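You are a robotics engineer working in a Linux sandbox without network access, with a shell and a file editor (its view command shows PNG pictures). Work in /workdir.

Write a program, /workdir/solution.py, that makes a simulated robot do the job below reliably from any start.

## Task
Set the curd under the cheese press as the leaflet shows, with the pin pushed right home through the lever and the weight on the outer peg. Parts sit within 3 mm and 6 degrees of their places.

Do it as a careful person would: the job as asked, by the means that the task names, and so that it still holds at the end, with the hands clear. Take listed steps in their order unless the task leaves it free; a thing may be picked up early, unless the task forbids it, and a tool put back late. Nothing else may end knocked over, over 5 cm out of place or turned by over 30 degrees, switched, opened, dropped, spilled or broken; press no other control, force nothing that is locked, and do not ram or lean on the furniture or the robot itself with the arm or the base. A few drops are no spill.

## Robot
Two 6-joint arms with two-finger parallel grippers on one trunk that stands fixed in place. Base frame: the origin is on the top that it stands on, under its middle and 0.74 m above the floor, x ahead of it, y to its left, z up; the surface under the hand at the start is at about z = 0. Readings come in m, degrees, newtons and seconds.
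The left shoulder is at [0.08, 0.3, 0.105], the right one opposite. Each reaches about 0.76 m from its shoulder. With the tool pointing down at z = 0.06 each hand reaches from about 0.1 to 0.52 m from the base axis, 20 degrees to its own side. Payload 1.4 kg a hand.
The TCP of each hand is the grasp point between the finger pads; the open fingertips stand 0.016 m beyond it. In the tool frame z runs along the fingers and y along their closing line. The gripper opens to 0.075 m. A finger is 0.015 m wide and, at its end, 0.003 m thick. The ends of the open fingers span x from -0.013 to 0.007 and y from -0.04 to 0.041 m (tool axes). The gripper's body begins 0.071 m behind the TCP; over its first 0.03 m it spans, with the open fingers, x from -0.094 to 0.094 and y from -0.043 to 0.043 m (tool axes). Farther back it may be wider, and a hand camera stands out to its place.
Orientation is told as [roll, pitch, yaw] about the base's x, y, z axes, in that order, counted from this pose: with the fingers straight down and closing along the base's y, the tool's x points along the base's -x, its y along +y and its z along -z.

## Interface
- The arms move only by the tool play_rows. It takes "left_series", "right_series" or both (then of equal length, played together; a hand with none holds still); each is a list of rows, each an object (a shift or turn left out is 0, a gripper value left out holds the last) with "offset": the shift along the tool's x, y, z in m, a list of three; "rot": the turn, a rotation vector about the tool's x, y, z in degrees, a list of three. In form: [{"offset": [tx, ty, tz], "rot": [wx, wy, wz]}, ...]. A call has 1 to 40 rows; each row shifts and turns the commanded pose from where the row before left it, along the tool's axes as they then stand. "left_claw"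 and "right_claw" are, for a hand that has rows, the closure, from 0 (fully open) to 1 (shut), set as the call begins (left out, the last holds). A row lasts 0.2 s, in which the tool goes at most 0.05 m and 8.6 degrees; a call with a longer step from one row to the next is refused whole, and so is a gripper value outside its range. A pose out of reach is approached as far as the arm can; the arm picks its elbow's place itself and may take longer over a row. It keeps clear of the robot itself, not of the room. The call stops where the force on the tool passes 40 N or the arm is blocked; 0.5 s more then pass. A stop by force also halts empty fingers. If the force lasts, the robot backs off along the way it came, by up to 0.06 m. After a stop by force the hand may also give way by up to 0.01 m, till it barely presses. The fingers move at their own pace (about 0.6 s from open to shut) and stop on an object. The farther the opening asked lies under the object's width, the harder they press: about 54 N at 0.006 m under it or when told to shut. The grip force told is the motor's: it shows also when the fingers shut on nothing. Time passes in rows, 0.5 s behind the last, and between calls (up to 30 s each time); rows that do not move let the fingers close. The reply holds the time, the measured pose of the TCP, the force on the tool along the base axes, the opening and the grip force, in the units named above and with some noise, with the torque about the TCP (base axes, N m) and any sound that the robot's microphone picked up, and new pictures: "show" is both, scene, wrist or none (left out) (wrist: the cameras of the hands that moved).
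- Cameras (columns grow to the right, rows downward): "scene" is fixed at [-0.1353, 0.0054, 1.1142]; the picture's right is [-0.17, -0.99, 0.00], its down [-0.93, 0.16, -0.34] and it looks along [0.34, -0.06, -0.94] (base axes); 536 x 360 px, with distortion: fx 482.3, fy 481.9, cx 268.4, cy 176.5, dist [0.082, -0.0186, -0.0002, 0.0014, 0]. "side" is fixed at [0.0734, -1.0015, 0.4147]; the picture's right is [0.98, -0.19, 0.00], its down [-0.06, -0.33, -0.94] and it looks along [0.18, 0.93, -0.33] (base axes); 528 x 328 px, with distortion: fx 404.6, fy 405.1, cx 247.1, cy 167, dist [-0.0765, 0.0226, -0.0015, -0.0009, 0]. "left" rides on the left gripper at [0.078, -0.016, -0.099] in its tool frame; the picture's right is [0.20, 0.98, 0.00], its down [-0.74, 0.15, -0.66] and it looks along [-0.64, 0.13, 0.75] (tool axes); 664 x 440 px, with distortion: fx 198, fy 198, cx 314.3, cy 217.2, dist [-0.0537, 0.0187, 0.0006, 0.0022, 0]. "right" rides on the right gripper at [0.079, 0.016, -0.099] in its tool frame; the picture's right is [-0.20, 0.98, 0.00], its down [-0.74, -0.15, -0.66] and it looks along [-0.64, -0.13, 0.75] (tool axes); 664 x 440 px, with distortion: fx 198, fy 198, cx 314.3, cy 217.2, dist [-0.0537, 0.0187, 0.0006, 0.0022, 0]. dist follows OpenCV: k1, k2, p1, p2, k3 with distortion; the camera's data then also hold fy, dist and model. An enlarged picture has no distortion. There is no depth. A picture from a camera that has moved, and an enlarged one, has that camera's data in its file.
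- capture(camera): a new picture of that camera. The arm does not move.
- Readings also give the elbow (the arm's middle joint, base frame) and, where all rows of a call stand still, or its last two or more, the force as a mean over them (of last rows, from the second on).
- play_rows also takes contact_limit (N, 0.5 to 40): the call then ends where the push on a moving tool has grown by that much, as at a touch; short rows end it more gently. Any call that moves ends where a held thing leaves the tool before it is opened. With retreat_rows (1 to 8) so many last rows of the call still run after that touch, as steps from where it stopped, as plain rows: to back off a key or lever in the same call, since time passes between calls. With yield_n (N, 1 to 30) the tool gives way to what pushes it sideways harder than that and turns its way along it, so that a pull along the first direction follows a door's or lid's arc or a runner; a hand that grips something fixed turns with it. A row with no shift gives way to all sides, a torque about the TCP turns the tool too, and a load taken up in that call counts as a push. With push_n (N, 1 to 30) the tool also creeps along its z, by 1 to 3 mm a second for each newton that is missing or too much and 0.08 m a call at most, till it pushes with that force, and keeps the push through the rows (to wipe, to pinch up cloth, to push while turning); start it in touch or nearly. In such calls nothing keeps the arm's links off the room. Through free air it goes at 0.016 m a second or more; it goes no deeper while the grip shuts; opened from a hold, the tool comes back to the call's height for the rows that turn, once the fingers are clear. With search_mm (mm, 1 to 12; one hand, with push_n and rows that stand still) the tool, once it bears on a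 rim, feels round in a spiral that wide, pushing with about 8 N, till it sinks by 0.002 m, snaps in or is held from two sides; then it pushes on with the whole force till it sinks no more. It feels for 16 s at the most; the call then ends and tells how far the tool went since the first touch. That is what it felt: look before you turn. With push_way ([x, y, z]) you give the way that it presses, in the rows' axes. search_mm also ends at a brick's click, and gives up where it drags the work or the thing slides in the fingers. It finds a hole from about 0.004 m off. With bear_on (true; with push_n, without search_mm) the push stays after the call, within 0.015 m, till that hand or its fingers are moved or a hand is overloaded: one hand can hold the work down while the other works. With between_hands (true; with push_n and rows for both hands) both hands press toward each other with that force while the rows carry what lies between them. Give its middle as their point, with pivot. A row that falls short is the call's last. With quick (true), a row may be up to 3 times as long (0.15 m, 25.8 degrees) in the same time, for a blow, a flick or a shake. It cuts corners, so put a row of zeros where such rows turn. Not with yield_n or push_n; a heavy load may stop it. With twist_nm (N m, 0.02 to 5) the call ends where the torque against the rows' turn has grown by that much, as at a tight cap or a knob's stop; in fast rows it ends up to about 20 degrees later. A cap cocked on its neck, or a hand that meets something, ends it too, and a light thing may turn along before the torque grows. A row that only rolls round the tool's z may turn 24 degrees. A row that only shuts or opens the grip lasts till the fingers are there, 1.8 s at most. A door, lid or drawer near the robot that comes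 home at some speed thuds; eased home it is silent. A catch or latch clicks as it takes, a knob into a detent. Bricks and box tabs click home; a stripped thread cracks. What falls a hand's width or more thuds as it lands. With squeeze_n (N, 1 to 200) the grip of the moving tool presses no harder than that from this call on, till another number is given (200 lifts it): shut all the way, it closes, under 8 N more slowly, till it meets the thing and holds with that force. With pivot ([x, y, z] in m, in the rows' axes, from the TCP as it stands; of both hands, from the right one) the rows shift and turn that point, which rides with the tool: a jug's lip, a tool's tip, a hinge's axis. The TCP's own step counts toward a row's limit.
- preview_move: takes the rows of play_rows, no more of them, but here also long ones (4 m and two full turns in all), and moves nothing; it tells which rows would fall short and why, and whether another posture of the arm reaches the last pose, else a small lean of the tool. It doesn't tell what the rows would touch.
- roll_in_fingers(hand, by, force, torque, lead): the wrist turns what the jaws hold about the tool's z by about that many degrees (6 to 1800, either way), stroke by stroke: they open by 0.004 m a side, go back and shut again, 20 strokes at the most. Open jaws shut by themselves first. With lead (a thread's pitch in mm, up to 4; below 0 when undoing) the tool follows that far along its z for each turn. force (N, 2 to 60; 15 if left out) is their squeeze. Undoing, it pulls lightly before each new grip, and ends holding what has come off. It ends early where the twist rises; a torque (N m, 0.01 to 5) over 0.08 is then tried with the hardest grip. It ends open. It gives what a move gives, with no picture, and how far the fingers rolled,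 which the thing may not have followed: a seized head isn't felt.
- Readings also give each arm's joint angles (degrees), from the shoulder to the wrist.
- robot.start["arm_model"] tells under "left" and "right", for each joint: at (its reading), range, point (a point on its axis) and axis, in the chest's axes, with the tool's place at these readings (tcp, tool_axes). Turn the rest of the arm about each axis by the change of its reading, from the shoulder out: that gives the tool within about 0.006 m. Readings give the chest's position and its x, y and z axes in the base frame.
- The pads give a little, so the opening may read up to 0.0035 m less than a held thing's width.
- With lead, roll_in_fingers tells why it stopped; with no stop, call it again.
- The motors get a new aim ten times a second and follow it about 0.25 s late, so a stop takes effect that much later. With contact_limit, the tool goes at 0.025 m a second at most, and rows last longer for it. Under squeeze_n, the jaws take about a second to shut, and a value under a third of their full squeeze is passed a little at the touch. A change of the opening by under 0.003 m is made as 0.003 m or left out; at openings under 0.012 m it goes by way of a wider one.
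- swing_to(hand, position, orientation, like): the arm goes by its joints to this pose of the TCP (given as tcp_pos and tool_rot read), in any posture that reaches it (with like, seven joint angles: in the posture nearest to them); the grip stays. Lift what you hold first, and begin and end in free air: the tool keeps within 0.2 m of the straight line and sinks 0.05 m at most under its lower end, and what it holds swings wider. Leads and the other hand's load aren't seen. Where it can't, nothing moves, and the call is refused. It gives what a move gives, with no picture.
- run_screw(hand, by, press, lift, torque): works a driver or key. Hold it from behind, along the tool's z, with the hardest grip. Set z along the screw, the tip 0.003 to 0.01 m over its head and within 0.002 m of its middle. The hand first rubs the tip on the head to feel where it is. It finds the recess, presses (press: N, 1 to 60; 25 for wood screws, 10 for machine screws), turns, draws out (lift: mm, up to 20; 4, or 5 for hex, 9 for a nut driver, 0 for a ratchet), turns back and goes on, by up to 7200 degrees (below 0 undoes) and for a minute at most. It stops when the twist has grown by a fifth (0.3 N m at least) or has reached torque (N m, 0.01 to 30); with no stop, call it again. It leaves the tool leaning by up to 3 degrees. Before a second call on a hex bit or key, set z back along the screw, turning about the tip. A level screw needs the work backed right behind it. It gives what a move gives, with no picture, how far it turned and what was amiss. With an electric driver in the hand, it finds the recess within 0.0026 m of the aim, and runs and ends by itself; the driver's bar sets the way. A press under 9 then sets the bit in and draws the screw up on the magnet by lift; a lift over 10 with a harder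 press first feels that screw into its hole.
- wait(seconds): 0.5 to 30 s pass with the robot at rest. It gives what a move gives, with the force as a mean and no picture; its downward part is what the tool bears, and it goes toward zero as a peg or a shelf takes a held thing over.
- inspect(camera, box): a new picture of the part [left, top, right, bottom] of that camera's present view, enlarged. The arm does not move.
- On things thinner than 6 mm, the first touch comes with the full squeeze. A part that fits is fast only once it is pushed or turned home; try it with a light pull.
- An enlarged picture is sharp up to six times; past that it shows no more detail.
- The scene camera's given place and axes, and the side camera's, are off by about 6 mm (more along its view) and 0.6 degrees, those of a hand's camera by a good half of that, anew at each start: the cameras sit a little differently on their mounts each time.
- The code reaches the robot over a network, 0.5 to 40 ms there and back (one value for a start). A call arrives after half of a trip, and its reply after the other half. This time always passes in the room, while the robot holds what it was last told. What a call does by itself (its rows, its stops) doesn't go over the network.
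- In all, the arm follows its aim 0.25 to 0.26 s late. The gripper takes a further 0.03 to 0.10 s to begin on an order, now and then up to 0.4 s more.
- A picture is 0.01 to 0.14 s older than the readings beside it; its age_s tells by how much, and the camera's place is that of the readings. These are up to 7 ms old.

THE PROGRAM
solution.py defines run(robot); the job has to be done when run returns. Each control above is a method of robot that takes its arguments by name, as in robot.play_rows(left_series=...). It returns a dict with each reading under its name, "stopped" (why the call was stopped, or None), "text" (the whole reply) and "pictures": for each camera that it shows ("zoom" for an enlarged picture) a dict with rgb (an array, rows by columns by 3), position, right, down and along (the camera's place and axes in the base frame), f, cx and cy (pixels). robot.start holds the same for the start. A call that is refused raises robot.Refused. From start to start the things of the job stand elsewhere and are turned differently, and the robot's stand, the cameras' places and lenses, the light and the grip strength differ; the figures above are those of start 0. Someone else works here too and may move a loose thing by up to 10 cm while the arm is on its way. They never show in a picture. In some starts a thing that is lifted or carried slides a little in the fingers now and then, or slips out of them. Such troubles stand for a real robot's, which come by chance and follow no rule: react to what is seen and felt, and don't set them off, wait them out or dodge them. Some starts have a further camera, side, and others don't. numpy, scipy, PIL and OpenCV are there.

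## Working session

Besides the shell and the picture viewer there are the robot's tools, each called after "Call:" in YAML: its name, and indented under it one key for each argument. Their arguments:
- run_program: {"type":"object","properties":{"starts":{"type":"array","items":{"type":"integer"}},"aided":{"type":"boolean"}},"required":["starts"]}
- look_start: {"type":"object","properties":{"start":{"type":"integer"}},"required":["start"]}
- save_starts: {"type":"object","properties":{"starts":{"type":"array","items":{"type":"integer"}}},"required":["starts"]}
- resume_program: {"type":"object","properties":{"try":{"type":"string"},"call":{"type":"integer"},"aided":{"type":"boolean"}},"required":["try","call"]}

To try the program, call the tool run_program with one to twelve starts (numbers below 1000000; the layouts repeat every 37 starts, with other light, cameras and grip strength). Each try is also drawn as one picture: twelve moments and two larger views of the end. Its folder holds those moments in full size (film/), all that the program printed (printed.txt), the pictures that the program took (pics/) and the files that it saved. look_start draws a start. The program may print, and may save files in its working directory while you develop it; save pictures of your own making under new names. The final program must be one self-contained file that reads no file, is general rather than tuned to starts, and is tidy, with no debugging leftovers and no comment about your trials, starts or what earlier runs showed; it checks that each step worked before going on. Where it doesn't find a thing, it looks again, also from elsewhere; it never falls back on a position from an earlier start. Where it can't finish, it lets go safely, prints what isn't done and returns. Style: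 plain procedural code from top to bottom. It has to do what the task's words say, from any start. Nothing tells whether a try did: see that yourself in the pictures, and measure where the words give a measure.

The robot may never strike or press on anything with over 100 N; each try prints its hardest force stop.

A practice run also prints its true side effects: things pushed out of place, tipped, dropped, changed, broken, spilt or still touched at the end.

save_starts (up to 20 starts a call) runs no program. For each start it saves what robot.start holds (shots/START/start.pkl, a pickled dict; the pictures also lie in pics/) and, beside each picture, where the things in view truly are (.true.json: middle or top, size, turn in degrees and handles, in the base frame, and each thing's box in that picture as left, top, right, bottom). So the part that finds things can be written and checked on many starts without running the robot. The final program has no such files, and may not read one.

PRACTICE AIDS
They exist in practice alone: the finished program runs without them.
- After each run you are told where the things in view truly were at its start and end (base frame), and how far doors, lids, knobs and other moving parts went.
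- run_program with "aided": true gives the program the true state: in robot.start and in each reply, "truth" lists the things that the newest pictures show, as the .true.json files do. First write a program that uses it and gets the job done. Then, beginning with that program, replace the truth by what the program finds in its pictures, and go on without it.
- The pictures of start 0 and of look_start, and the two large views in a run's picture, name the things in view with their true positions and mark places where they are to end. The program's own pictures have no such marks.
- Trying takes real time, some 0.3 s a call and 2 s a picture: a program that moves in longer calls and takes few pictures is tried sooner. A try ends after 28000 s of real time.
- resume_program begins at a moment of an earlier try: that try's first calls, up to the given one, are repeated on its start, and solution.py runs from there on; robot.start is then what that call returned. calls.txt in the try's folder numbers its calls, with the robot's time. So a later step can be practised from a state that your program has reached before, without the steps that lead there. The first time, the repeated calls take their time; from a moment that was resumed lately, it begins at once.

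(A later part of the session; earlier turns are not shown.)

```bash
cd /workdir; cat src/a_core.py src/b_shapes.py
```

```text
"""Assemble the lever cheese press: dish, mould, curd, follower, push rod, lever, pin, weight.

Things are found by fitting their shapes to the pictures. The press serves as the
gauge on which the cameras and the arms' joint errors are calibrated. Units are metres and radians.
"""
import cv2
import numpy as np
from scipy.optimize import least_squares
from scipy.sparse.csgraph import dijkstra
from scipy.spatial import ConvexHull
from scipy.spatial.transform import Rotation

MM = 0.001
DEG = np.pi / 180
X, Y, Z = np.eye(3)
HANDS = ("left", "right")


class Trouble(Exception):
    """A step did not work out."""


# ---------------------------------------------------------------- poses (4 x 4, stackable)

def unit(v):
    return v / np.maximum(np.linalg.norm(v, axis=-1, keepdims=True), 1e-12)


def pose(rot=np.eye(3), pos=(0, 0, 0)):
    rot, pos = np.asarray(rot, float), np.asarray(pos, float)
    out = np.zeros(np.broadcast_shapes(rot.shape[:-2], pos.shape[:-1]) + (4, 4))
    out[..., :3, :3], out[..., :3, 3], out[..., 3, 3] = rot, pos, 1
    return out


def shift(pos):
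    return pose(pos=pos)


def turn(axis, angle):
    """Turn about coordinate axis 0, 1 or 2."""
    rot = np.zeros(np.shape(angle) + (3, 3))
    i, j = (axis + 1) % 3, (axis + 2) % 3
    rot[..., axis, axis] = 1
    rot[..., i, i] = rot[..., j, j] = np.cos(angle)
    rot[..., j, i], rot[..., i, j] = np.sin(angle), -np.sin(angle)
    return pose(rot)


def twist(v):
    """Pose from a shift and a rotation vector."""
    v = np.asarray(v, float)
    return pose(Rotation.from_rotvec(v[..., 3:].reshape(-1, 3)).as_matrix().reshape(v.shape[:-1] + (3, 3)), v[..., :3])


def untwist(frame):
    rot = Rotation.from_matrix(frame[..., :3, :3].reshape(-1, 3, 3)).as_rotvec()
    return np.concatenate([frame[..., :3, 3], rot.reshape(frame.shape[:-2] + (3,))], -1)


def inverse(frame):
    rot = np.swapaxes(frame[..., :3, :3], -1, -2)
    return pose(rot, -(rot @ frame[..., :3, 3:])[..., 0])


def carry(frame, points):
    """Points (n x 3) taken through one pose or a stack of poses."""
    return np.asarray(points) @ np.swapaxes(frame[..., :3, :3], -1, -2) + frame[..., None, :3, 3]


def nudged(frame, v):
    """The pose shifted, and turned about its own origin, along the world's axes."""
    step = twist(v)
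    return pose(step[..., :3, :3] @ frame[..., :3, :3], step[..., :3, 3] + frame[..., :3, 3])


def gap_between(frame, goal):
    """The nudge that takes a pose to the goal."""
    return untwist(pose(goal[..., :3, :3] @ np.swapaxes(frame[..., :3, :3], -1, -2), goal[..., :3, 3] - frame[..., :3, 3]))


def grid(*axes):
    return np.stack(np.meshgrid(*axes, indexing="ij"), -1).reshape(-1, len(axes))


def span(half, step):
    return np.arange(-round(half / step), round(half / step) + 1) * step


def batches(count, size):
    return [slice(first, first + size) for first in range(0, count, size)]


def spread(along, about, rot=np.eye(3)):
    """Covariance of a nudge from deviations along and about the axes of rot."""
    full = np.kron(np.eye(2), rot)
    return full @ np.diag(np.r_[np.broadcast_to(along, 3), np.broadcast_to(about, 3)] ** 2) @ full.T


def spread_at(frame, source, covariance):
    """Covariance of a pose that hangs rigidly on another with this covariance."""
    lever = np.eye(6)
    lever[:3, 3:] = np.cross(frame[:3, 3] - source[:3, 3], np.eye(3))
    return lever @ covariance @ lever.T


# ---------------------------------------------------------------- arm kinematics
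# Joints: base yaw, shoulder, elbow, wrist pitch, wrist side (0 in the arm's plane), roll.

SHOULDER = {"left": np.array([0.06, 0.3, 0.105]), "right": np.array([0.06, -0.3, 0.105])}
LINKS = [((0, 0, 0), 2), ((0.02, 0, 0), 1), ((0, 0, 0.264), 1), ((-0.06, 0, 0.245), 1), ((0, 0, 0.074), 0), ((0, 0, 0), 2)]
TCP = np.array([0.044, 0, 0.1664])
LIMITS = {"left": np.radians([[-173, -88, 20, -88, -88, -118], [148, 118, 175, 88, 88, 118]]),
          "right": np.radians([[-148, -88, 20, -88, -88, -118], [173, 118, 175, 88, 88, 118]])}
DOWN = turn(1, np.pi)
MOUNT = {hand: shift((0.0790, -0.0163 * side, -0.0990)) @ turn(2, (90 - 11.71 * side) * DEG) @ turn(0, -41.04 * DEG)
         for hand, side in zip(HANDS, (1, -1))}


def link_frames(hand, q):
    """Frames of the six links and of the tool."""
    frames, frame = [], shift(SHOULDER[hand])
    for (offset, axis), angle in zip(LINKS, np.moveaxis(q, -1, 0)):
        frame = frame @ shift(offset) @ turn(axis, angle)
        frames.append(frame)
    return frames + [frame @ shift(TCP)]


def solve_joints(hand, tool):
    """Joint angles for tool poses; NaN where a pose is out of reach."""
    upper, fore, kink = 0.264, np.hypot(0.245, 0.06), np.arctan2(0.06, 0.245)
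    wrist = tool[..., :3, 3] - tool[..., :3, :3] @ TCP - SHOULDER[hand]
    yaw = np.arctan2(wrist[..., 1], wrist[..., 0])
    rot = turn(2, -yaw) @ tool
    side = -np.arcsin(np.clip(rot[..., 1, 2], -1, 1))
    pitch = np.arctan2(rot[..., 0, 2], rot[..., 2, 2]) % (2 * np.pi)
    rest = turn(0, -side) @ turn(1, -pitch) @ rot
    out = np.hypot(wrist[..., 0], wrist[..., 1]) - 0.02 - 0.074 * np.sin(pitch)
    up = wrist[..., 2] - 0.074 * np.cos(pitch)
    bend = (out ** 2 + up ** 2 - upper ** 2 - fore ** 2) / (2 * upper * fore)
    elbow = np.where(abs(bend) < 1, np.arccos(np.clip(bend, -1, 1)), np.nan)
    shoulder = np.arctan2(out, up) - np.arctan2(fore * np.sin(elbow), upper + fore * bend)
    return np.stack([yaw, shoulder, elbow + kink, pitch - shoulder - elbow - kink, side,
                     np.arctan2(rest[..., 1, 0], rest[..., 0, 0])], -1)


def read_tool(reply, hand):
    rot = Rotation.from_euler("xyz", reply[hand + "_tool_rot"], degrees=True).as_matrix()
    return pose(rot, reply[hand + "_tcp_pos"]) @ DOWN


# ---------------------------------------------------------------- shapes (given in mm)
# A solid is a block, a tube or a convex hull. An edge sample is a row of
# point, tangent, the two faces' normals, rounding radius, and side (for a cylinder's outline).

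def block(low, high, colour=None, at=np.eye(4)):
    low, high = np.array(low) * MM, np.array(high) * MM
    half = abs(high - low) / 2
    planes = np.c_[np.vstack([np.eye(3), -np.eye(3)]), -np.tile(half, 2)]
    return dict(at=at @ shift((low + high) / 2), half=half, planes=planes, size=np.linalg.norm(half), colour=colour)


def tube(outer, inner, bottom, top, colour=None, at=np.eye(4)):
    half = (top - bottom) / 2 * MM
    return dict(at=at @ shift(Z * (top + bottom) / 2 * MM), radii=(outer * MM, inner * MM), half=np.array([outer * MM, outer * MM, half]),
                size=np.hypot(outer * MM, half), colour=colour)


def hull(points):
    points = np.array(points) * MM
    middle = points.mean(0)
    planes = np.unique(ConvexHull(points - middle).equations.round(7), axis=0)
    return dict(at=shift(middle), planes=planes, size=np.linalg.norm(points - middle, axis=1).max(), colour=None)


def rod_between(start, end, radius):
    axis = unit(end - start)
    across = unit(np.cross(axis, Y + 0.01 * X))
    return tube(radius / MM, 0, 0, np.linalg.norm(end - start) / MM, at=pose(np.c_[across, np.cross(axis, across), axis], start))


def placed(solids, frame):
    return [dict(solid, at=frame @ solid["at"]) for solid in solids]


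def ray_depth(solid, origins, rays, inset=0.0):
    """Distance along each ray to the solid, shrunk by the inset; infinite for a miss."""
    rot = solid["at"][:3, :3]
    start, way = (origins - solid["at"][:3, 3]) @ rot, rays @ rot
    if "planes" in solid:
        height = start @ solid["planes"][:, :3].T + solid["planes"][:, 3] + inset
        rate = way @ solid["planes"][:, :3].T + 1e-12
        near = np.where(rate < 0, -height / rate, 0).max(-1).clip(0)
        far = np.where(rate > 0, -height / rate, np.inf).min(-1)
    else:
        outer, inner = solid["radii"]
        ends = [(side * (solid["half"][2] - inset) - start[..., 2]) / (way[..., 2] + 1e-12) for side in (-1, 1)]
        flat = (way[..., :2] ** 2).sum(-1) + 1e-12
        middle = -(start[..., :2] * way[..., :2]).sum(-1) / flat
        miss = (start[..., :2] ** 2).sum(-1) / flat - middle ** 2
        wall, bore = [np.sqrt((r ** 2 / flat - miss).clip(0)) for r in (outer - inset, inner + inset if inner else 0)]
        near = np.maximum(np.minimum(*ends), middle - wall).clip(0)
        near = np.where(abs(near - middle) < bore, middle + bore, near)
        far = np.minimum(np.maximum(*ends), middle + wall)
    return np.where(near < far, near, np.inf)


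def distance_to(solid, points):
    """Signed distance of points from a solid; for a hull, a lower bound of it."""
    local = (points - solid["at"][:3, 3]) @ solid["at"][:3, :3]
    if "half" not in solid:
        return (local @ solid["planes"][:, :3].T + solid["planes"][:, 3]).max(-1)
    if "radii" in solid:
        outer, inner = solid["radii"]
        radius = np.hypot(local[..., 0], local[..., 1])
        beyond = np.stack([np.maximum(radius - outer, inner - radius if inner else -1), abs(local[..., 2]) - solid["half"][2]], -1)
    else:
        beyond = abs(local) - solid["half"]
    return np.linalg.norm(beyond.clip(0), axis=-1) + beyond.max(-1).clip(None, 0)


def skin_points(solid):
    """Points on the outside of a block or a tube."""
    steps = [np.linspace(-half, half, 2 + int(half / (8 * MM))) for half in solid["half"]]
    if "radii" in solid:
        angle, height = grid(np.arange(0, 360, 22.5) * DEG, steps[2]).T
        points = np.c_[solid["radii"][0] * np.cos(angle), solid["radii"][0] * np.sin(angle), height]
    else:
        points = grid(*steps)
    return carry(solid["at"], points)


def edge(start, end, normal_a, normal_b, count, radius=0, side=0):
    start, end = np.array(start) * MM, np.array(end) * MM
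    points = start + (np.arange(count)[:, None] + 0.5) / count * (end - start)
    return np.c_[points, np.tile(np.r_[unit(end - start), normal_a, normal_b, radius * MM, side], (count, 1))]


def moved_edges(edges, frame):
    ways = edges[:, 3:12].reshape(-1, 3, 3) @ frame[:3, :3].T
    return np.c_[carry(frame, edges[:, :3]), ways.reshape(-1, 9), edges[:, 12:]]


def turned_edges(profile, count=48, at=np.eye(4), skip=(), soft=()):
    """Edges of a turned profile of (radius, height) corners, listed up the outside and in over the top.

    A soft corner shows only where it is the outline.
    """
    profile = np.array(profile, float)
    slope = unit(np.diff(profile, axis=0))
    normals = np.c_[slope[:, 1], np.zeros(len(slope)), -slope[:, 0]]
    spins = turn(2, np.arange(count) * 2 * np.pi / count)[:, :3, :3]
    rows = []
    for i, (radius, height) in enumerate(profile[:-1]):
        if i > 0 and i not in skip:
            parts = [spins @ v for v in ((radius * MM, 0, height * MM), Y, normals[i - 1], normals[i])]
            rows.append(np.hstack(parts + [np.tile([1e-6 * (i in soft), 0], (count, 1))]))
        top = profile[i + 1]
        if top[0] == radius and top[1] > height + 3:
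            samples = int(np.clip((top[1] - height) / 2, 3, 14))
            rows += [edge((0, 0, height), (0, 0, top[1]), 0 * X, 0 * X, samples, radius, side) for side in (1, -1)]
    return moved_edges(np.vstack(rows), at)


def block_edges(low, high, counts, radius=0):
    """Edges of a block, with so many samples on those along x, y and z."""
    rows, axes = [], np.eye(3)
    inner = np.array([low, high], float) + [[radius], [-radius]]
    for k, a, b in grid(range(3), range(2), range(2)):
        i, j = (k + 1) % 3, (k + 2) % 3
        corner = inner[a, i] * axes[i] + inner[b, j] * axes[j]
        if counts[k]:
            rows.append(edge(corner + inner[0, k] * axes[k], corner + inner[1, k] * axes[k],
                             (2 * a - 1) * axes[i], (2 * b - 1) * axes[j], counts[k], radius))
    return np.vstack(rows)


def body(edges, solids):
    skin = np.vstack([skin_points(solid) for solid in solids])
    middle = (skin.min(0) + skin.max(0)) / 2
    return dict(edges=np.vstack(edges), solids=solids, skin=skin, middle=middle, size=np.linalg.norm(skin - middle, axis=1).max())


def squeezed_curd(way, ratio):
    """The curd's shape, narrowed along a direction."""
    shape = BODIES["curd"]
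    edges, squash = shape["edges"].copy(), np.eye(3) + (ratio - 1) * np.outer(way, way)
    edges[:, :3] = (edges[:, :3] - shape["middle"]) @ squash + shape["middle"]
    edges[:, 3:6] = unit(edges[:, 3:6] @ squash)
    edges[:, 12] *= 1 + (ratio - 1) * (1 - way[2] ** 2)
    return dict(shape, edges=edges, solids=[tube(24 * ratio, 0, 4, 44, "cream")])


def mouth_edges(radius, face, at):
    """The rims of a countersunk hole along y, on the faces at +-face."""
    return [turned_edges([(radius + 1, face), (radius, face), (radius - 1, face - 1)], 20, at @ turn(0, side * np.pi / 2)) for side in (1, -1)]


def press_body():
    """Origin on the table under the ring's middle; x runs along the lever, away from the post."""
    edges = [block_edges((-125, -65, 0), (155, 65, 20), (40, 20, 0), 2),
             turned_edges([(56, 19), (56, 20), (56, 24), (50.7, 24), (50.7, 20), (50.7, 19)], 60)[:240],
             block_edges((-119, -19.5, 20), (-75, 19.5, 139), (0, 0, 24), 1.6),
             block_edges((-119, -19.5, 139), (-75, 19.5, 166), (0, 0, 6)),
             edge((-75, -7.5, 139), (-75, 7.5, 139), X, Z, 6),
             edge((-117, -16, 168.3), (-117, 16, 168.3), Z, unit(Z - X), 8)]
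    edges += mouth_edges(5.9, 19.5, shift(HINGE))
    solids = [block((-125, -65, 0), (155, 65, 20), "wood"), tube(56, 50.7, 20, 24),
              block((-119, -19.5, 20), (-75, 19.5, 139), "wood"), block((-119, -19.5, 139), (-105.5, 19.5, 167), "wood")]
    for side in (1, -1):
        solids.append(block((-105.5, 7.5 * side, 139), (-75, 19.5 * side, 167), "wood"))
        solids += [tube(8, 0, 20, 26, at=shift((x * MM, 52 * side * MM, 0))) for x in (-112, 142)]
        edges.append(edge((-75, 7.5 * side, 139), (-75, 7.5 * side, 166), X, -side * Y, 8))
        for y, out in ((19.5 * side, side), (7.5 * side, -side)):
            bevel = unit(Z + out * Y)
            edges.append(edge((-102, y - 2 * out, 168.3), (-78, y - 2 * out, 168.3), Z, bevel, 8))
            edges.append(edge((-102, y, 166.2), (-78, y, 166.2), out * Y, bevel, 8))
    return body(edges, solids)


def lever_body():
    """Origin in the middle of the pivot hole; x runs toward the pegs."""
    edges = [block_edges((-15, -7, -11), (15, 7, 11), (8, 4, 6)), block_edges((15, -7, -11), (230, 7, 11), (40, 0, 0), 1.5),
             block_edges((215, -7, -11), (230, 7, 11), (0, 4, 6), 1.5)] + mouth_edges(5.5, 7, np.eye(4))
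    solids = [block((-15, -7, -11), (15, 7, 11), "brass"), block((15, -6.7, -10.7), (229.7, 6.7, 10.7), "wood")]
    for x in PEGS:
        at = shift(x * X)
        edges.append(turned_edges([(0, 11), (15, 11), (15, 14), (4, 14), (4, 27), (2.3, 30), (0, 30)], 24, at, skip=(3, 4)))
        solids += [tube(15, 0, 11, 14, "brass", at), tube(4, 0, 14, 28, None, at)]
    return body(edges, solids)


def blocks_body(blocks, colour):
    edges = [block_edges(low, high, np.clip(np.subtract(high, low) // 5, 0, 16).astype(int)) for low, high in blocks]
    return body(edges, [block(low, high, colour) for low, high in blocks])


HINGE = np.array([-90, 0, 150]) * MM
PEGS = (160 * MM, 210 * MM)
LEAFLET_LEAN = turn(0, -30 * DEG)
BODIES = {
    "press": press_body(),
    "dish": body([turned_edges([(0, 0), (49.8, 0), (49.8, 19.2), (49.8, 21.8), (47.4, 21.8), (47.4, 19.4), (47.4, 3.7), (34.7, 3.7), (34.7, 9.7),
                                (32.5, 9.7), (30.8, 8), (30.8, 3.7), (0, 3.7)], 60, skip=(6, 9), soft=(3, 4))],
                 [tube(47.4, 0, 0, 3.7, "grey"), tube(49.8, 47.4, 0, 21.8), tube(34.7, 30.8, 3.7, 8, "grey"), tube(34.7, 32.5, 8, 9.7, "grey")]),
    "mould": body([turned_edges([(27, 0), (30.1, 0), (30.1, 70), (28.6, 70), (27, 68.5), (27, 0), (30.1, 0)])],
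                  [tube(30.1, 27, 0, 68.5, "grey"), tube(30.1, 28.6, 68.5, 70)]),
    "curd": body([turned_edges([(0, 0), (22.9, 0), (25.2, 3.2), (25.2, 44.8), (22.9, 48), (0, 48)], soft=(2, 3))],
                 [tube(25.2, 0, 3.2, 44.8, "cream"), tube(22.9, 0, 0, 48, "cream")]),
    "follower": body([turned_edges([(0, 0), (24.5, 0), (26, 1.5), (26, 11), (25.2, 12.2), (12, 12.2), (12, 36), (8.1, 36), (6.6, 34.5), (6.6, 20)])],
                     [tube(26, 0, 1.5, 11, "wood"), tube(24.5, 0, 0, 12.2, "wood"), tube(12, 8.1, 12, 36, "wood"), tube(8.5, 6.6, 12, 34.5)]),
    "rod": body([turned_edges([(0, 0), (4.1, 0), (6, 1), (6, 13.8), (9, 13.8), (9, 37.8), (12, 37.8), (12, 43), (11, 44), (0, 44)], 32, skip=(3, 5))],
                [tube(6, 0, 1, 14, "grey"), tube(9, 0, 13.8, 38, "grey"), tube(12, 0, 37.8, 43, "grey"), tube(11, 0, 43, 44, "grey"),
                 tube(4.1, 0, 0, 1)]),
    "lever": lever_body(),
    "pin": body([turned_edges([(0, -20), (8.5, -20), (9.9, -18.7), (9.9, 0), (4, 0), (4, 43.3), (2.3, 47.3), (0, 47.3)], 24, skip=(4, 5), soft=(2,))],
                [tube(9.9, 0, -18.7, 0, "red"), tube(8.5, 0, -20, 0, "red"), tube(4, 0, 0, 43.3), tube(2.3, 0, 43, 47.3)]),
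    "weight": body([turned_edges([(0, 0), (21, 0), (22.5, 1.3), (22.5, 43), (20.5, 45), (0, 45)])],
                   [tube(22.5, 0, 1.3, 43, "black"), tube(20.5, 0, 0, 45, "black")]),
    "slate": body([turned_edges([(0, 0), (44, 0), (44, 7), (0, 7)])], [tube(44, 0, 0, 7, "black")]),
    "lever rest": blocks_body([((-86, -25, 0), (-74, 25, 14)), ((74, -25, 0), (86, 25, 14)), ((-74, -9, 0), (74, 9, 6))], "white"),
    "pin rest": blocks_body([((-22, -35, 0), (22, 35, 5)), ((-11, 5, 5), (-6, 28, 27)), ((6, 5, 5), (11, 28, 27)), ((-5, -20, 5), (5, -12, 13))], "white"),
    "rod rest": body([block_edges((-25, -25, 0), (25, 25, 5), (10, 10, 0)), turned_edges([(0, 5), (14, 5), (14, 20), (6.5, 20), (6.5, 5)], 32)],
                     [block((-25, -25, 0), (25, 25, 5), "white"), tube(14, 6.5, 5, 20, "white")]),
    "cheeses": body([block_edges((-120, -57, 0), (120, 57, 14), (20, 10, 0))]
                    + [turned_edges([(0, 14), (28, 14), (28, 54), (0, 54)], 32, shift(x * MM * X)) for x in (-75, 0, 75)],
                    [tube(28, 0, 14, 54, "orange", shift(x * MM * X)) for x in (0, -75, 75)] + [block((-120, -57, 0), (120, 57, 14))]),
    "leaflet": body([moved_edges(block_edges((-210, 0, 0), (210, 1, 305), (40, 0, 30)), LEAFLET_LEAN)],
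                    [block((-209, -0.2, 1), (209, 2, 11), "white", LEAFLET_LEAN), block((-210, 0, 0), (210, 2, 305), None, LEAFLET_LEAN),
                     block((-205, 10, 0), (205, 190, 3)), block((-205, 110, 0), (205, 190, 180))]),
}

# The mast with the robot's head and the arms' feet, in the base frame.
FEET = blocks_body([((25.5, y - 99.5, 0), (94.5, y + 99.5, 5)) for y in (300, -300)], "black")
MAST = [tube(55, 0, 0, 40), tube(42, 0, 40, 100), rod_between(0.05 * Z, np.array([-0.165, 0, 0.6]), 0.024),
        block((-178, -50, 600), (-86, 55, 665))]
TRUNK = MAST + FEET["solids"]
COLUMNS = {hand: tube(44, 0, 0, 140, at=shift(SHOULDER[hand] * (1, 1, 0))) for hand in HANDS}
# The robot keeps its hands out of the whole hull round an arm's foot and column.
BASES = [solid for hand in HANDS for solid in placed([hull(np.vstack([grid((-35, 35), (-100, 100), [0]), grid((-35, 35), (-45, 45), [120])]))],
                                                     shift(SHOULDER[hand] * (1, 1, 0)))]
UPPER_ARM = tube(36, 0, -30, 300)

FINGER = [(16, -4, 2), (12, -8, 2.5), (0, -19, 4.5), (-15, -34, 7.5), (-31, -50, 14), (-40, -65, 18), (-51, -94, 23), (-62, -94, 23)]


def finger_section(z):
    """Rear edge and thickness of a finger at a height along the tool, in mm; its front edge is at x = 6.5."""
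    table = np.array(FINGER[::-1], float)
    return np.interp(z, table[:, 0], table[:, 1]), np.interp(z, table[:, 0], table[:, 2])


def finger_hulls(side):
    return [hull([(x, side * y, z) for z, rear, thick in rows for x in (rear - 1, 7.5) for y in (-0.7, thick + 1)])
            for rows in ([(17, -4, 2)] + FINGER[1:4], FINGER[3:5], FINGER[4:])]


def finger_balls():
    """Balls (x, y, z, radius) that fill the finger on the +y side when the gripper is shut."""
    balls = []
    for z in (14.7, 11, 7, 2, -4, -11, -19, -28, -38, -50):
        rear, thick = finger_section(z)
        radius = thick / 2
        count = min(6, 2 + int((6.5 - rear) / max(2 * radius, 6)))
        balls += [(x, radius, z, radius) for x in np.linspace(rear + radius, 6.5 - radius, count)]
    return np.array(balls) * MM


FINGER_HULLS = {side: finger_hulls(side) for side in (1, -1)}
FINGER_BALLS = finger_balls()
PADS = shift(9 * MM * Z)
PALM = [block((-94, -50, -86), (8, 50, -60)), tube(32, 0, -200, -86, at=shift((-0.044, 0, 0)))]
PALM_BALLS = np.array([(x, y, -73, 16) for x in (-82, -56, -30, -4) for y in (-48, -16, 16, 48)]
                      + [(-44, 0, z, 36) for z in (-105, -140, -175)] + [(x, 0, -113, 20) for x in (10, 45)]
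                      + [(83, y, -104, 22) for y in (-16, 16)]) * MM
LINK_BALLS = {1: np.array([(0, 0, z, 44) for z in range(64, 280, 50)]) * MM,
              2: np.array([(-60, 0, z, 38) for z in range(10, 260, 47)]) * MM,
              3: np.array([(0, 0, 0, 42), (-45, 0, 10, 38), (-60, 0, 72, 40)]) * MM}
```

```bash
cd /workdir; cat src/h_hand.py src/y_debug.py
```

```text
# ---------------------------------------------------------------- the hands' cameras

CLEAR_RAY = unit(np.array([0, -0.4, 1]))


def ready_arms(cell):
    return [arm for arm in cell["arms"].values() if arm["calibrated"]]


def hand_view(cell, arm, points):
    """A picture from a hand's camera, enlarged so that it just shows the points."""
    lens, at = cell["robot"].start["pictures"][arm["hand"]], tool_pose(arm) @ camera_mount(arm)
    local = carry(inverse(at), points)
    flat = (local[:, :2] / np.maximum(local[:, 2:], 0.02)).clip(-1.8, 1.8)
    matrix = np.array([[lens["f"], 0, lens["cx"]], [0, lens["f"], lens["cy"]], [0, 0, 1]])
    size = np.array(lens["rgb"].shape[1::-1])
    pixel = cv2.projectPoints(np.pad(flat, ((0, 0), (0, 1)), constant_values=1), 0 * X, 0 * X, matrix, np.array(lens["dist"]))[0]
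    pixel = pixel[:, 0].clip(0, size)
    half = size / 2 * np.clip(((np.ptp(pixel, axis=0) + 16) / size).max(), 1 / 6, 1)
    middle = ((pixel.min(0) + pixel.max(0)) / 2).clip(half, size - half)
    box = np.r_[middle - half, middle + half].round().astype(int).tolist()
    picture = cell["robot"].inspect(camera=arm["hand"], box=box)["pictures"]["zoom"]
    hiders = TRUNK + list(COLUMNS.values()) + placed(gripper_solids(max(arm["gap"], 0)), tool_pose(arm))
    view = make_view(picture, at, hiders)
    if not arm["calibrated"]:
        arm["tones"].append(table_colour(view, thing_solids(cell)))
    return toned(view, np.median(arm["tones"], axis=0))


def surroundings(name, frame, margin):
    """Points that take in a thing with a margin round it."""
    return (carry(frame, BODIES[name]["skin"])[:, None] + margin * np.vstack([np.eye(3), -np.eye(3)])).reshape(-1, 3)


def visible_others(cell, arm, name):
    held = placed(BODIES[arm["held"]]["solids"], tool_pose(arm) @ arm["grip"]) if arm["held"] not in (None, name) else []
    return thing_solids(cell, [name]) + held


def camera_spread(view, frame, along, about):
    """Covariance of a thing's apparent pose, from that of the camera."""
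    return spread_at(frame, view["at"], spread(along, about))


def sight_press(cell, arm, view, roughly):
    """Where the press appears to be in a hand's view, what the view tells of that, and the share of its edges found."""
    shape, press, others = BODIES["press"], cell["things"]["press"], visible_others(cell, arm, "press")
    if not roughly:
        prior = press, camera_spread(view, press, 1.2 * MM, 0.3 * DEG)
        return fit_pose(shape, press, view, others, prior, (4, 2.5, 1.5, 1, 1))
    turns = np.pad(grid(span(8, 0.7), span(8, 0.7), span(7.5, 1.5)) * DEG, ((0, 0), (3, 0)))
    frames = view["at"] @ twist(turns) @ inverse(view["at"]) @ press
    frame = frames[scan(view, shape, press, frames, [], 3 * MM).argmax()]
    prior = frame, camera_spread(view, frame, 15 * MM, 3 * DEG)
    return fit_pose(shape, frame, view, [], prior, (10, 7, 5, 3, 2, 1.5, 1, 1))


def fit_errors(arm, press):
    """The arm's errors that best explain all its sightings of the press."""
    q, seen, weights = [np.array(column) for column in zip(*arm["sightings"])]

    def misfits(scaled):
        trial = dict(arm, errors=USUAL_ERRORS + scaled * ERROR_SPREAD, load=0)
        gaps = gap_between(press, true_frames(trial, q)[-1] @ camera_mount(trial) @ seen)
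        return np.r_[(weights @ gaps[..., None]).ravel(), scaled]

    best = least_squares(misfits, (arm["errors"] - USUAL_ERRORS) / ERROR_SPREAD, loss="soft_l1", f_scale=2, max_nfev=15)
    arm["errors"] = USUAL_ERRORS + best.x * ERROR_SPREAD
    say("  misfit", np.round(np.linalg.norm(best.fun[:-24].reshape(-1, 6), axis=1), 1))  #dbg


def lookouts(cell, arm, point, near, far):
    """Free postures in which the hand's camera has the point in clear view."""
    toward = np.arctan2(*(point - SHOULDER[arm["hand"]])[1::-1])
    q = cell["dice"].uniform([-55, -25, 35, 105, -45, -85], [55, 70, 145, 180, 45, 85], (30000, 6)) * DEG + (toward, 0, 0, 0, 0, 0)
    q[:, 3] -= q[:, 1] + q[:, 2]
    q = q[joint_room(arm, q) > 8 * DEG]
    cameras = true_frames(arm, q)[-1] @ camera_mount(arm)
    local = carry(inverse(cameras), [point])[:, 0]
    distance = np.linalg.norm(local, axis=1)
    good = (unit(local) @ CLEAR_RAY > 0.95) & (distance > near) & (distance < far) & (cameras[:, 2, 3] - point[2] > 0.5 * distance)
    q = q[good][:300]
    return q[clearance(arm, q, obstacles(cell, arm)) > (0.03 if arm["calibrated"] else 0.055)]


def viewpoints(cell, arm, name, frame):
    """Two postures, unlike each other, from which the hand's camera sees a part well."""
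    middle, near = middle_of(name, frame), 0.12 + 0.6 * BODIES[name]["size"]
    options = lookouts(cell, arm, middle, near, near + 0.12)[:60]
    eyes = (true_frames(arm, options)[-1] @ camera_mount(arm))[:, :3, 3]
    shown = np.array([in_sight(eye, carry(frame, BODIES[name]["skin"]), thing_solids(cell, [name])).mean() for eye in eyes])
    end_on = (unit(eyes - middle) @ frame[:3, :3]) ** 2 @ ((0.9, 0, 0.4) if name == "lever" else (0, 0, 0.7))
    worth = shown * (1 - end_on) / (1 + 0.5 * joint_distance(options, arm["q"]))
    for _ in range(min(2, len(options))):
        best = worth.argmax()
        yield options[best]
        worth *= np.where(np.linalg.norm(eyes - eyes[best], axis=1) < 0.08, 0.3, 1)


def calibrate(cell, arm):
    """Look at the press from postures as unlike each other as can be, and fit the arm's errors to what is seen."""
    press = cell["things"]["press"]
    middle = press[:3, 3] + 0.05 * Z
    options = lookouts(cell, arm, middle, 0.2, max(0.36, 0.75 * np.linalg.norm(middle - SHOULDER[arm["hand"]])))
    visited = [np.r_[np.median(options[:, 0]), READY[1:]]]
    for _ in range(14):
        unlike = np.linalg.norm((options[:, None] - visited) * (1.3, 1, 1, 1.3, 1.3, 0.8), axis=2).min(1)
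        goal = options[unlike.argmin() if len(visited) == 1 else unlike.argmax()]
        visited.append(goal)
        travel(cell, arm, goal)
        view = hand_view(cell, arm, surroundings("press", press, 0.04 if len(arm["sightings"]) < 3 else 0.015))
        frame, told, share = sight_press(cell, arm, view, True)
        say("calibrate", arm["hand"], np.degrees(arm["q"]).round(), np.round(gap_between(press, frame) * UNITS, 1), round(share, 2))  #dbg
        snap("cal", view, {"press": frame}, q=arm["q"])  #dbg
        if share > 0.5:
            doubt = np.linalg.inv(told + np.eye(6)) + camera_spread(view, frame, 0.3 * MM, 0.08 * DEG)
            arm["sightings"].append((arm["q"], inverse(view["at"]) @ frame, np.linalg.inv(np.linalg.cholesky(doubt))))
            fit_errors(arm, press)
        if len(arm["sightings"]) == 9:
            break
    if len(arm["sightings"]) < 4:
        raise Trouble(f"the {arm['hand']} hand's camera does not make out the press")
    arm["calibrated"] = True
    say("errors", np.round(arm["errors"] * np.r_[[1 / DEG] * 12, UNITS, UNITS], 2))  #dbg


def search_near(cell, arm, name, point, radius):
    """Search the hand's view for a part round about a point. Gives the best find's merit and pose."""
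    others = visible_others(cell, arm, name)
    view = hand_view(cell, arm, point + grid([-radius, 0, radius], [-radius, 0, radius], [0, 0.04]))
    places = table_places(PLACE_STEP)
    worth, frame = search_any_way(cell, view, name, places[np.linalg.norm(places - point[:2], axis=1) < 1.15 * radius], others)
    say("search near", name, round(worth, 2))  #dbg
    snap("wide_" + name, view, {name: frame})  #dbg
    return worth, frame


def look_again(cell, arm, name):
    """Update a loose part's pose with the hand's camera, looking round about if it has been moved. Tells if it was still there."""
    frame = cell["things"][name]
    middle = middle_of(name, frame)
    view = hand_view(cell, arm, surroundings(name, frame, 0.02))
    worth, found, _ = refit(view, name, frame, visible_others(cell, arm, name))
    say("look", name, round(worth, 2), np.round(gap_between(frame, found) * UNITS, 1), np.round(carry(found, [BODIES[name]["middle"]])[0] * 1000, 1))  #dbg
    snap("look_" + name, view, {name: found})  #dbg
    rival, elsewhere = search_near(cell, arm, name, middle * (1, 1, 0), 0.1 + BODIES[name]["size"]) if worth < SURE else (0, None)
    if max(worth, rival) < FOUND:
        del cell["things"][name]
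        cell["empty"].setdefault(name, []).append((frame @ BODIES[name]["solids"][0]["at"])[:3, 3])
        cell["lost at"] = middle * (1, 1, 0)
        raise Trouble(f"the {name} is not where it was")
    there = worth > max(FOUND, rival - 0.05)
    cell["things"][name] = tidy_pose(name, found if there else elsewhere)
    return there


def look_around(cell, name):
    """Search for a part with the hands' cameras, beginning where the scene camera does not see the table."""
    places = np.pad(table_places(0.02), ((0, 0), (0, 1)), constant_values=0.015)
    places = places[abs(places[:, 1] - cell["things"]["press"][1, 3]) < 0.66]
    hiders = robot_solids(cell) + thing_solids(cell)
    view = make_view(cell["robot"].start["pictures"]["scene"], cell["scene"], [])
    wanted = np.where(in_sight(cell["scene"][:3, 3], places, hiders) & in_picture(view, pixels(view, places)), 1.0, 5.0)
    wanted *= np.min([distance_to(solid, places) for solid in hiders], axis=0) > 0
    wanted *= 1 + 20 * np.exp(-(np.linalg.norm(places - cell["lost at"], axis=1) / 0.15) ** 2)
    near = np.linalg.norm(places[::3, None] - places, axis=2) < 0.15
    for _ in range(20):
        best = (near @ wanted).argmax()
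        point = places[3 * best] * (1, 1, 0)
        arm = min(ready_arms(cell), key=lambda arm: abs(np.linalg.norm(point - SHOULDER[arm["hand"]]) - 0.33))
        make_way(cell, arm)
        options = lookouts(cell, arm, point, 0.22, 0.38)
        wanted[near[best]] *= 0.3
        if len(options):
            travel(cell, arm, options[0])
            worth, frame = search_near(cell, arm, name, point, 0.17)
            if worth > FOUND:
                cell["things"][name] = tidy_pose(name, frame)
                return
            wanted[near[best] & in_sight((tool_pose(arm) @ camera_mount(arm))[:3, 3], places, thing_solids(cell) + TRUNK)] *= 0.1
    raise Trouble(f"the {name} is nowhere to be seen")


def fit_held(view, shape, start, pads, others, doubt):
    """Fit a held part, which can slide and swing about the pads. Gives how well it fits, and its pose."""
    frame, _, share = fit_pose(shape, start, view, others, (start, spread_at(start, pads, doubt)), (3, 2, 1.5, 1, 0.7, 0.5))
    colours, shown = colour_match(view, shape, frame, others)
    return share * min(1, 0.5 + colours) * min(1, 0.4 + 1.5 * shown), frame


def measure_grip(cell, arm):
    """Find how the held part sits in the fingers, where it may have slid or swung. Tells if it was made out."""
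    name, tool = arm["held"], tool_pose(arm)
    if not holding(arm):
        raise Trouble(f"the {name} is no longer held as it should be")
    shape, guess, others = BODIES[name], tool @ arm["grip"], thing_solids(cell)
    if name == "curd":
        shape = squeezed_curd(arm["grip"][1, :3], arm["gap"] / arm["width"])
    pads = tool @ PADS
    doubt = spread(np.array([3, 1.5, 3]) * MM, np.array([3 if arm["width"] < 5 * MM else 1, 4, 1]) * DEG, tool[:3, :3])
    view = hand_view(cell, arm, surroundings(name, guess, 0.01))
    worth, frame = fit_held(view, shape, guess, pads, others, doubt)
    snap("grip_" + name, view, dict(cell["things"], **{name: frame}), tool=tool, gap=arm["gap"], guess=guess, width=arm["width"], name=name)  #dbg
    first = worth  #dbg
    for slide, swings, lead in ((0.01, [0], 0.05), (0.03, span(80, 20), 0.15)):
        if worth > 0.75:
            break
        if slide > 0.01:
            view = hand_view(cell, arm, surroundings(name, guess, slide))
            worth = fit_held(view, shape, frame, pads, others, doubt / 25)[0]
        slips = grid(span(slide, 0.002), [0], span(slide, 0.002), [0], span(11 * DEG, 1.5 * MM / shape["size"]), [0])
        rivals = []
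        for swing in swings:
            seed = pads @ turn(1, swing * DEG) @ inverse(pads) @ guess
            frames = pads @ twist(slips) @ inverse(pads) @ seed
            scores = scan(view, shape, seed, frames, others, 1.2 * MM) - np.linalg.norm(slips * (3, 0, 3, 0, 0.2, 0), axis=1)
            rivals.append(fit_held(view, shape, frames[scores.argmax()], pads, others, doubt))
        rival = max(rivals, key=lambda fit: fit[0])
        if rival[0] > worth + lead:
            worth, frame = rival
        snap("gripw_" + name, view, dict(cell["things"], **{name: rival[1]}), tool=tool, gap=arm["gap"], guess=guess, width=arm["width"], name=name) if slide > 0.01 else 0  #dbg
    say("grip", name, round(first, 2), round(worth, 2), np.round(untwist(inverse(pads) @ frame @ inverse(guess) @ pads) * UNITS, 1), arm["gap"])  #dbg
    if worth > 0.35:
        arm["grip"] = inverse(tool) @ frame
    return worth > 0.35


def press_offset(cell, arm):
    """How the press appears displaced to this arm as it now stands, and the covariance of that."""
    press = cell["things"]["press"]
    view = hand_view(cell, arm, surroundings("press", press, 0.005))
    seen, told, share = sight_press(cell, arm, view, False)
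    say("press", round(share, 2), np.round(gap_between(press, seen) * UNITS, 1))  #dbg
    snap("press", view, {"press": seen}, q=arm["q"])  #dbg
    doubt = np.linalg.inv(told + np.linalg.inv(camera_spread(view, press, 1.2 * MM, 0.3 * DEG)))
    return seen @ inverse(press), doubt + camera_spread(view, press, 0.2 * MM, 0.05 * DEG)


def view_on_press(cell, arm, name, offset):
    """A close view of a thing on the press, its expected pose in that view, and what may hide it."""
    frame = offset @ cell["things"][name]
    view = hand_view(cell, arm, surroundings(name, frame, 0.012))
    others = placed(thing_solids(cell, [name]), offset) + visible_others(dict(cell, things={}), arm, name)
    return view, frame, others


def sight_host(cell, arm, name):
    """Where a thing that is to take the next part appears to this arm."""
    offset, doubt = press_offset(cell, arm)
    if name == "press":
        return offset @ cell["things"][name]
    view, frame, others = view_on_press(cell, arm, name, offset)
    prior = frame, spread_at(frame, cell["things"]["press"], doubt) + spread(np.array([0.7, 0.7, 0.3]) * MM, 0.3 * DEG)
    found, _, share = fit_pose(BODIES[name], frame, view, others, prior, (3, 2, 1.5, 1, 0.7))
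    say("host", name, round(share, 2), np.round(gap_between(frame, found) * UNITS, 1))  #dbg
    snap("host_" + name, view, {name: found})  #dbg
    if share < 0.3:
        cell["upset"] = True
        raise Trouble(f"the {name} is no longer in its place")
    # The play in the stack's joints is used to keep it over the middle of the press.
    inward = ((offset @ cell["things"]["press"])[:3, 3] - found[:3, 3]) * (1, 1, 0) * (name != "lever")
    return shift(unit(inward) * min(np.linalg.norm(inward), 0.7 * MM)) @ found


def sight_placed(cell, arm, name):
    """Update the pose of a part that should be in its seat, or forget it if it does not show there."""
    offset, _ = press_offset(cell, arm)
    cell["things"][name] = seat_of(cell, name)
    view, frame, others = view_on_press(cell, arm, name, offset)
    worth, found, share = refit(view, name, frame, others)
    colours, _ = colour_match(view, BODIES[name], found, others)
    say("placed", name, np.round([worth, share, colours], 2), np.round(untwist(inverse(frame) @ found) * UNITS, 1))  #dbg
    snap("on_" + name, view, dict(cell["things"], **{name: found}), name=name, guess=frame)  #dbg
    cell["things"][name] = inverse(offset) @ found
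    if share < 0.4 or (colours < 0.25 and name != "curd"):
        del cell["things"][name]


import pickle, time  #dbg
UNITS = np.array([1e3] * 3 + [1 / DEG] * 3)  #dbg
SNAPS = [0]  #dbg
np.set_printoptions(suppress=True, linewidth=200)  #dbg
def say(*a):  #dbg
    with open("log.txt", "a") as f: print(*a, file=f)  #dbg
def snap(tag, view, things, **more):  #dbg
    SNAPS[0] += 1  #dbg
    pickle.dump(dict({k: view[k] for k in ("rgb", "f", "centre", "at", "hiders")}, ref=view["log"].mean((0, 1)), tone=view["tone"].mean((0, 1)), things=dict(things), **more), open(f"v{SNAPS[0]:03d}_{tag}.pkl", "wb"))  #dbg
    say(f"[v{SNAPS[0]:03d}_{tag}]")  #dbg
import glob  #dbg
class Counted:  #dbg
    def __init__(s, r, n=0): s.r = r; s.n = n; s.start = r.start; s.Refused = r.Refused  #dbg
    def __getattr__(s, k):  #dbg
        def f(**a):  #dbg
            out = getattr(s.r, k)(**a); s.n += 1  #dbg
            if k == "preview_move": return out  #dbg
            t = [l for l in out["text"].split("\n") if not l.startswith(("left_", "right_", "chest", "t:", "left joints", "right joints")) and "cx and cy" not in l]  #dbg
            if t and "changed by as much" not in t[0]: say("TEXT", s.n + 2, k, t)  #dbg
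            return out  #dbg
        return f  #dbg
def checkpoint(cell, tag):  #dbg
    n = cell["robot"].n + 2  #dbg
    pickle.dump(dict({k: v for k, v in cell.items() if k != "robot"}, start=cell["robot"].start, n=n - 2), open(f"cp{n:03d}_{tag}.pkl", "wb")); say("checkpoint", n, tag)  #dbg
def resume(robot):  #dbg
    cell = pickle.load(open(glob.glob("/workdir/runs/" + RESUME)[0], "rb"))  #dbg
    cell["robot"] = Counted(robot, cell.pop("n")); cell["robot"].start = cell.pop("start"); note_readings(cell, robot.start)  #dbg
    return cell  #dbg
```

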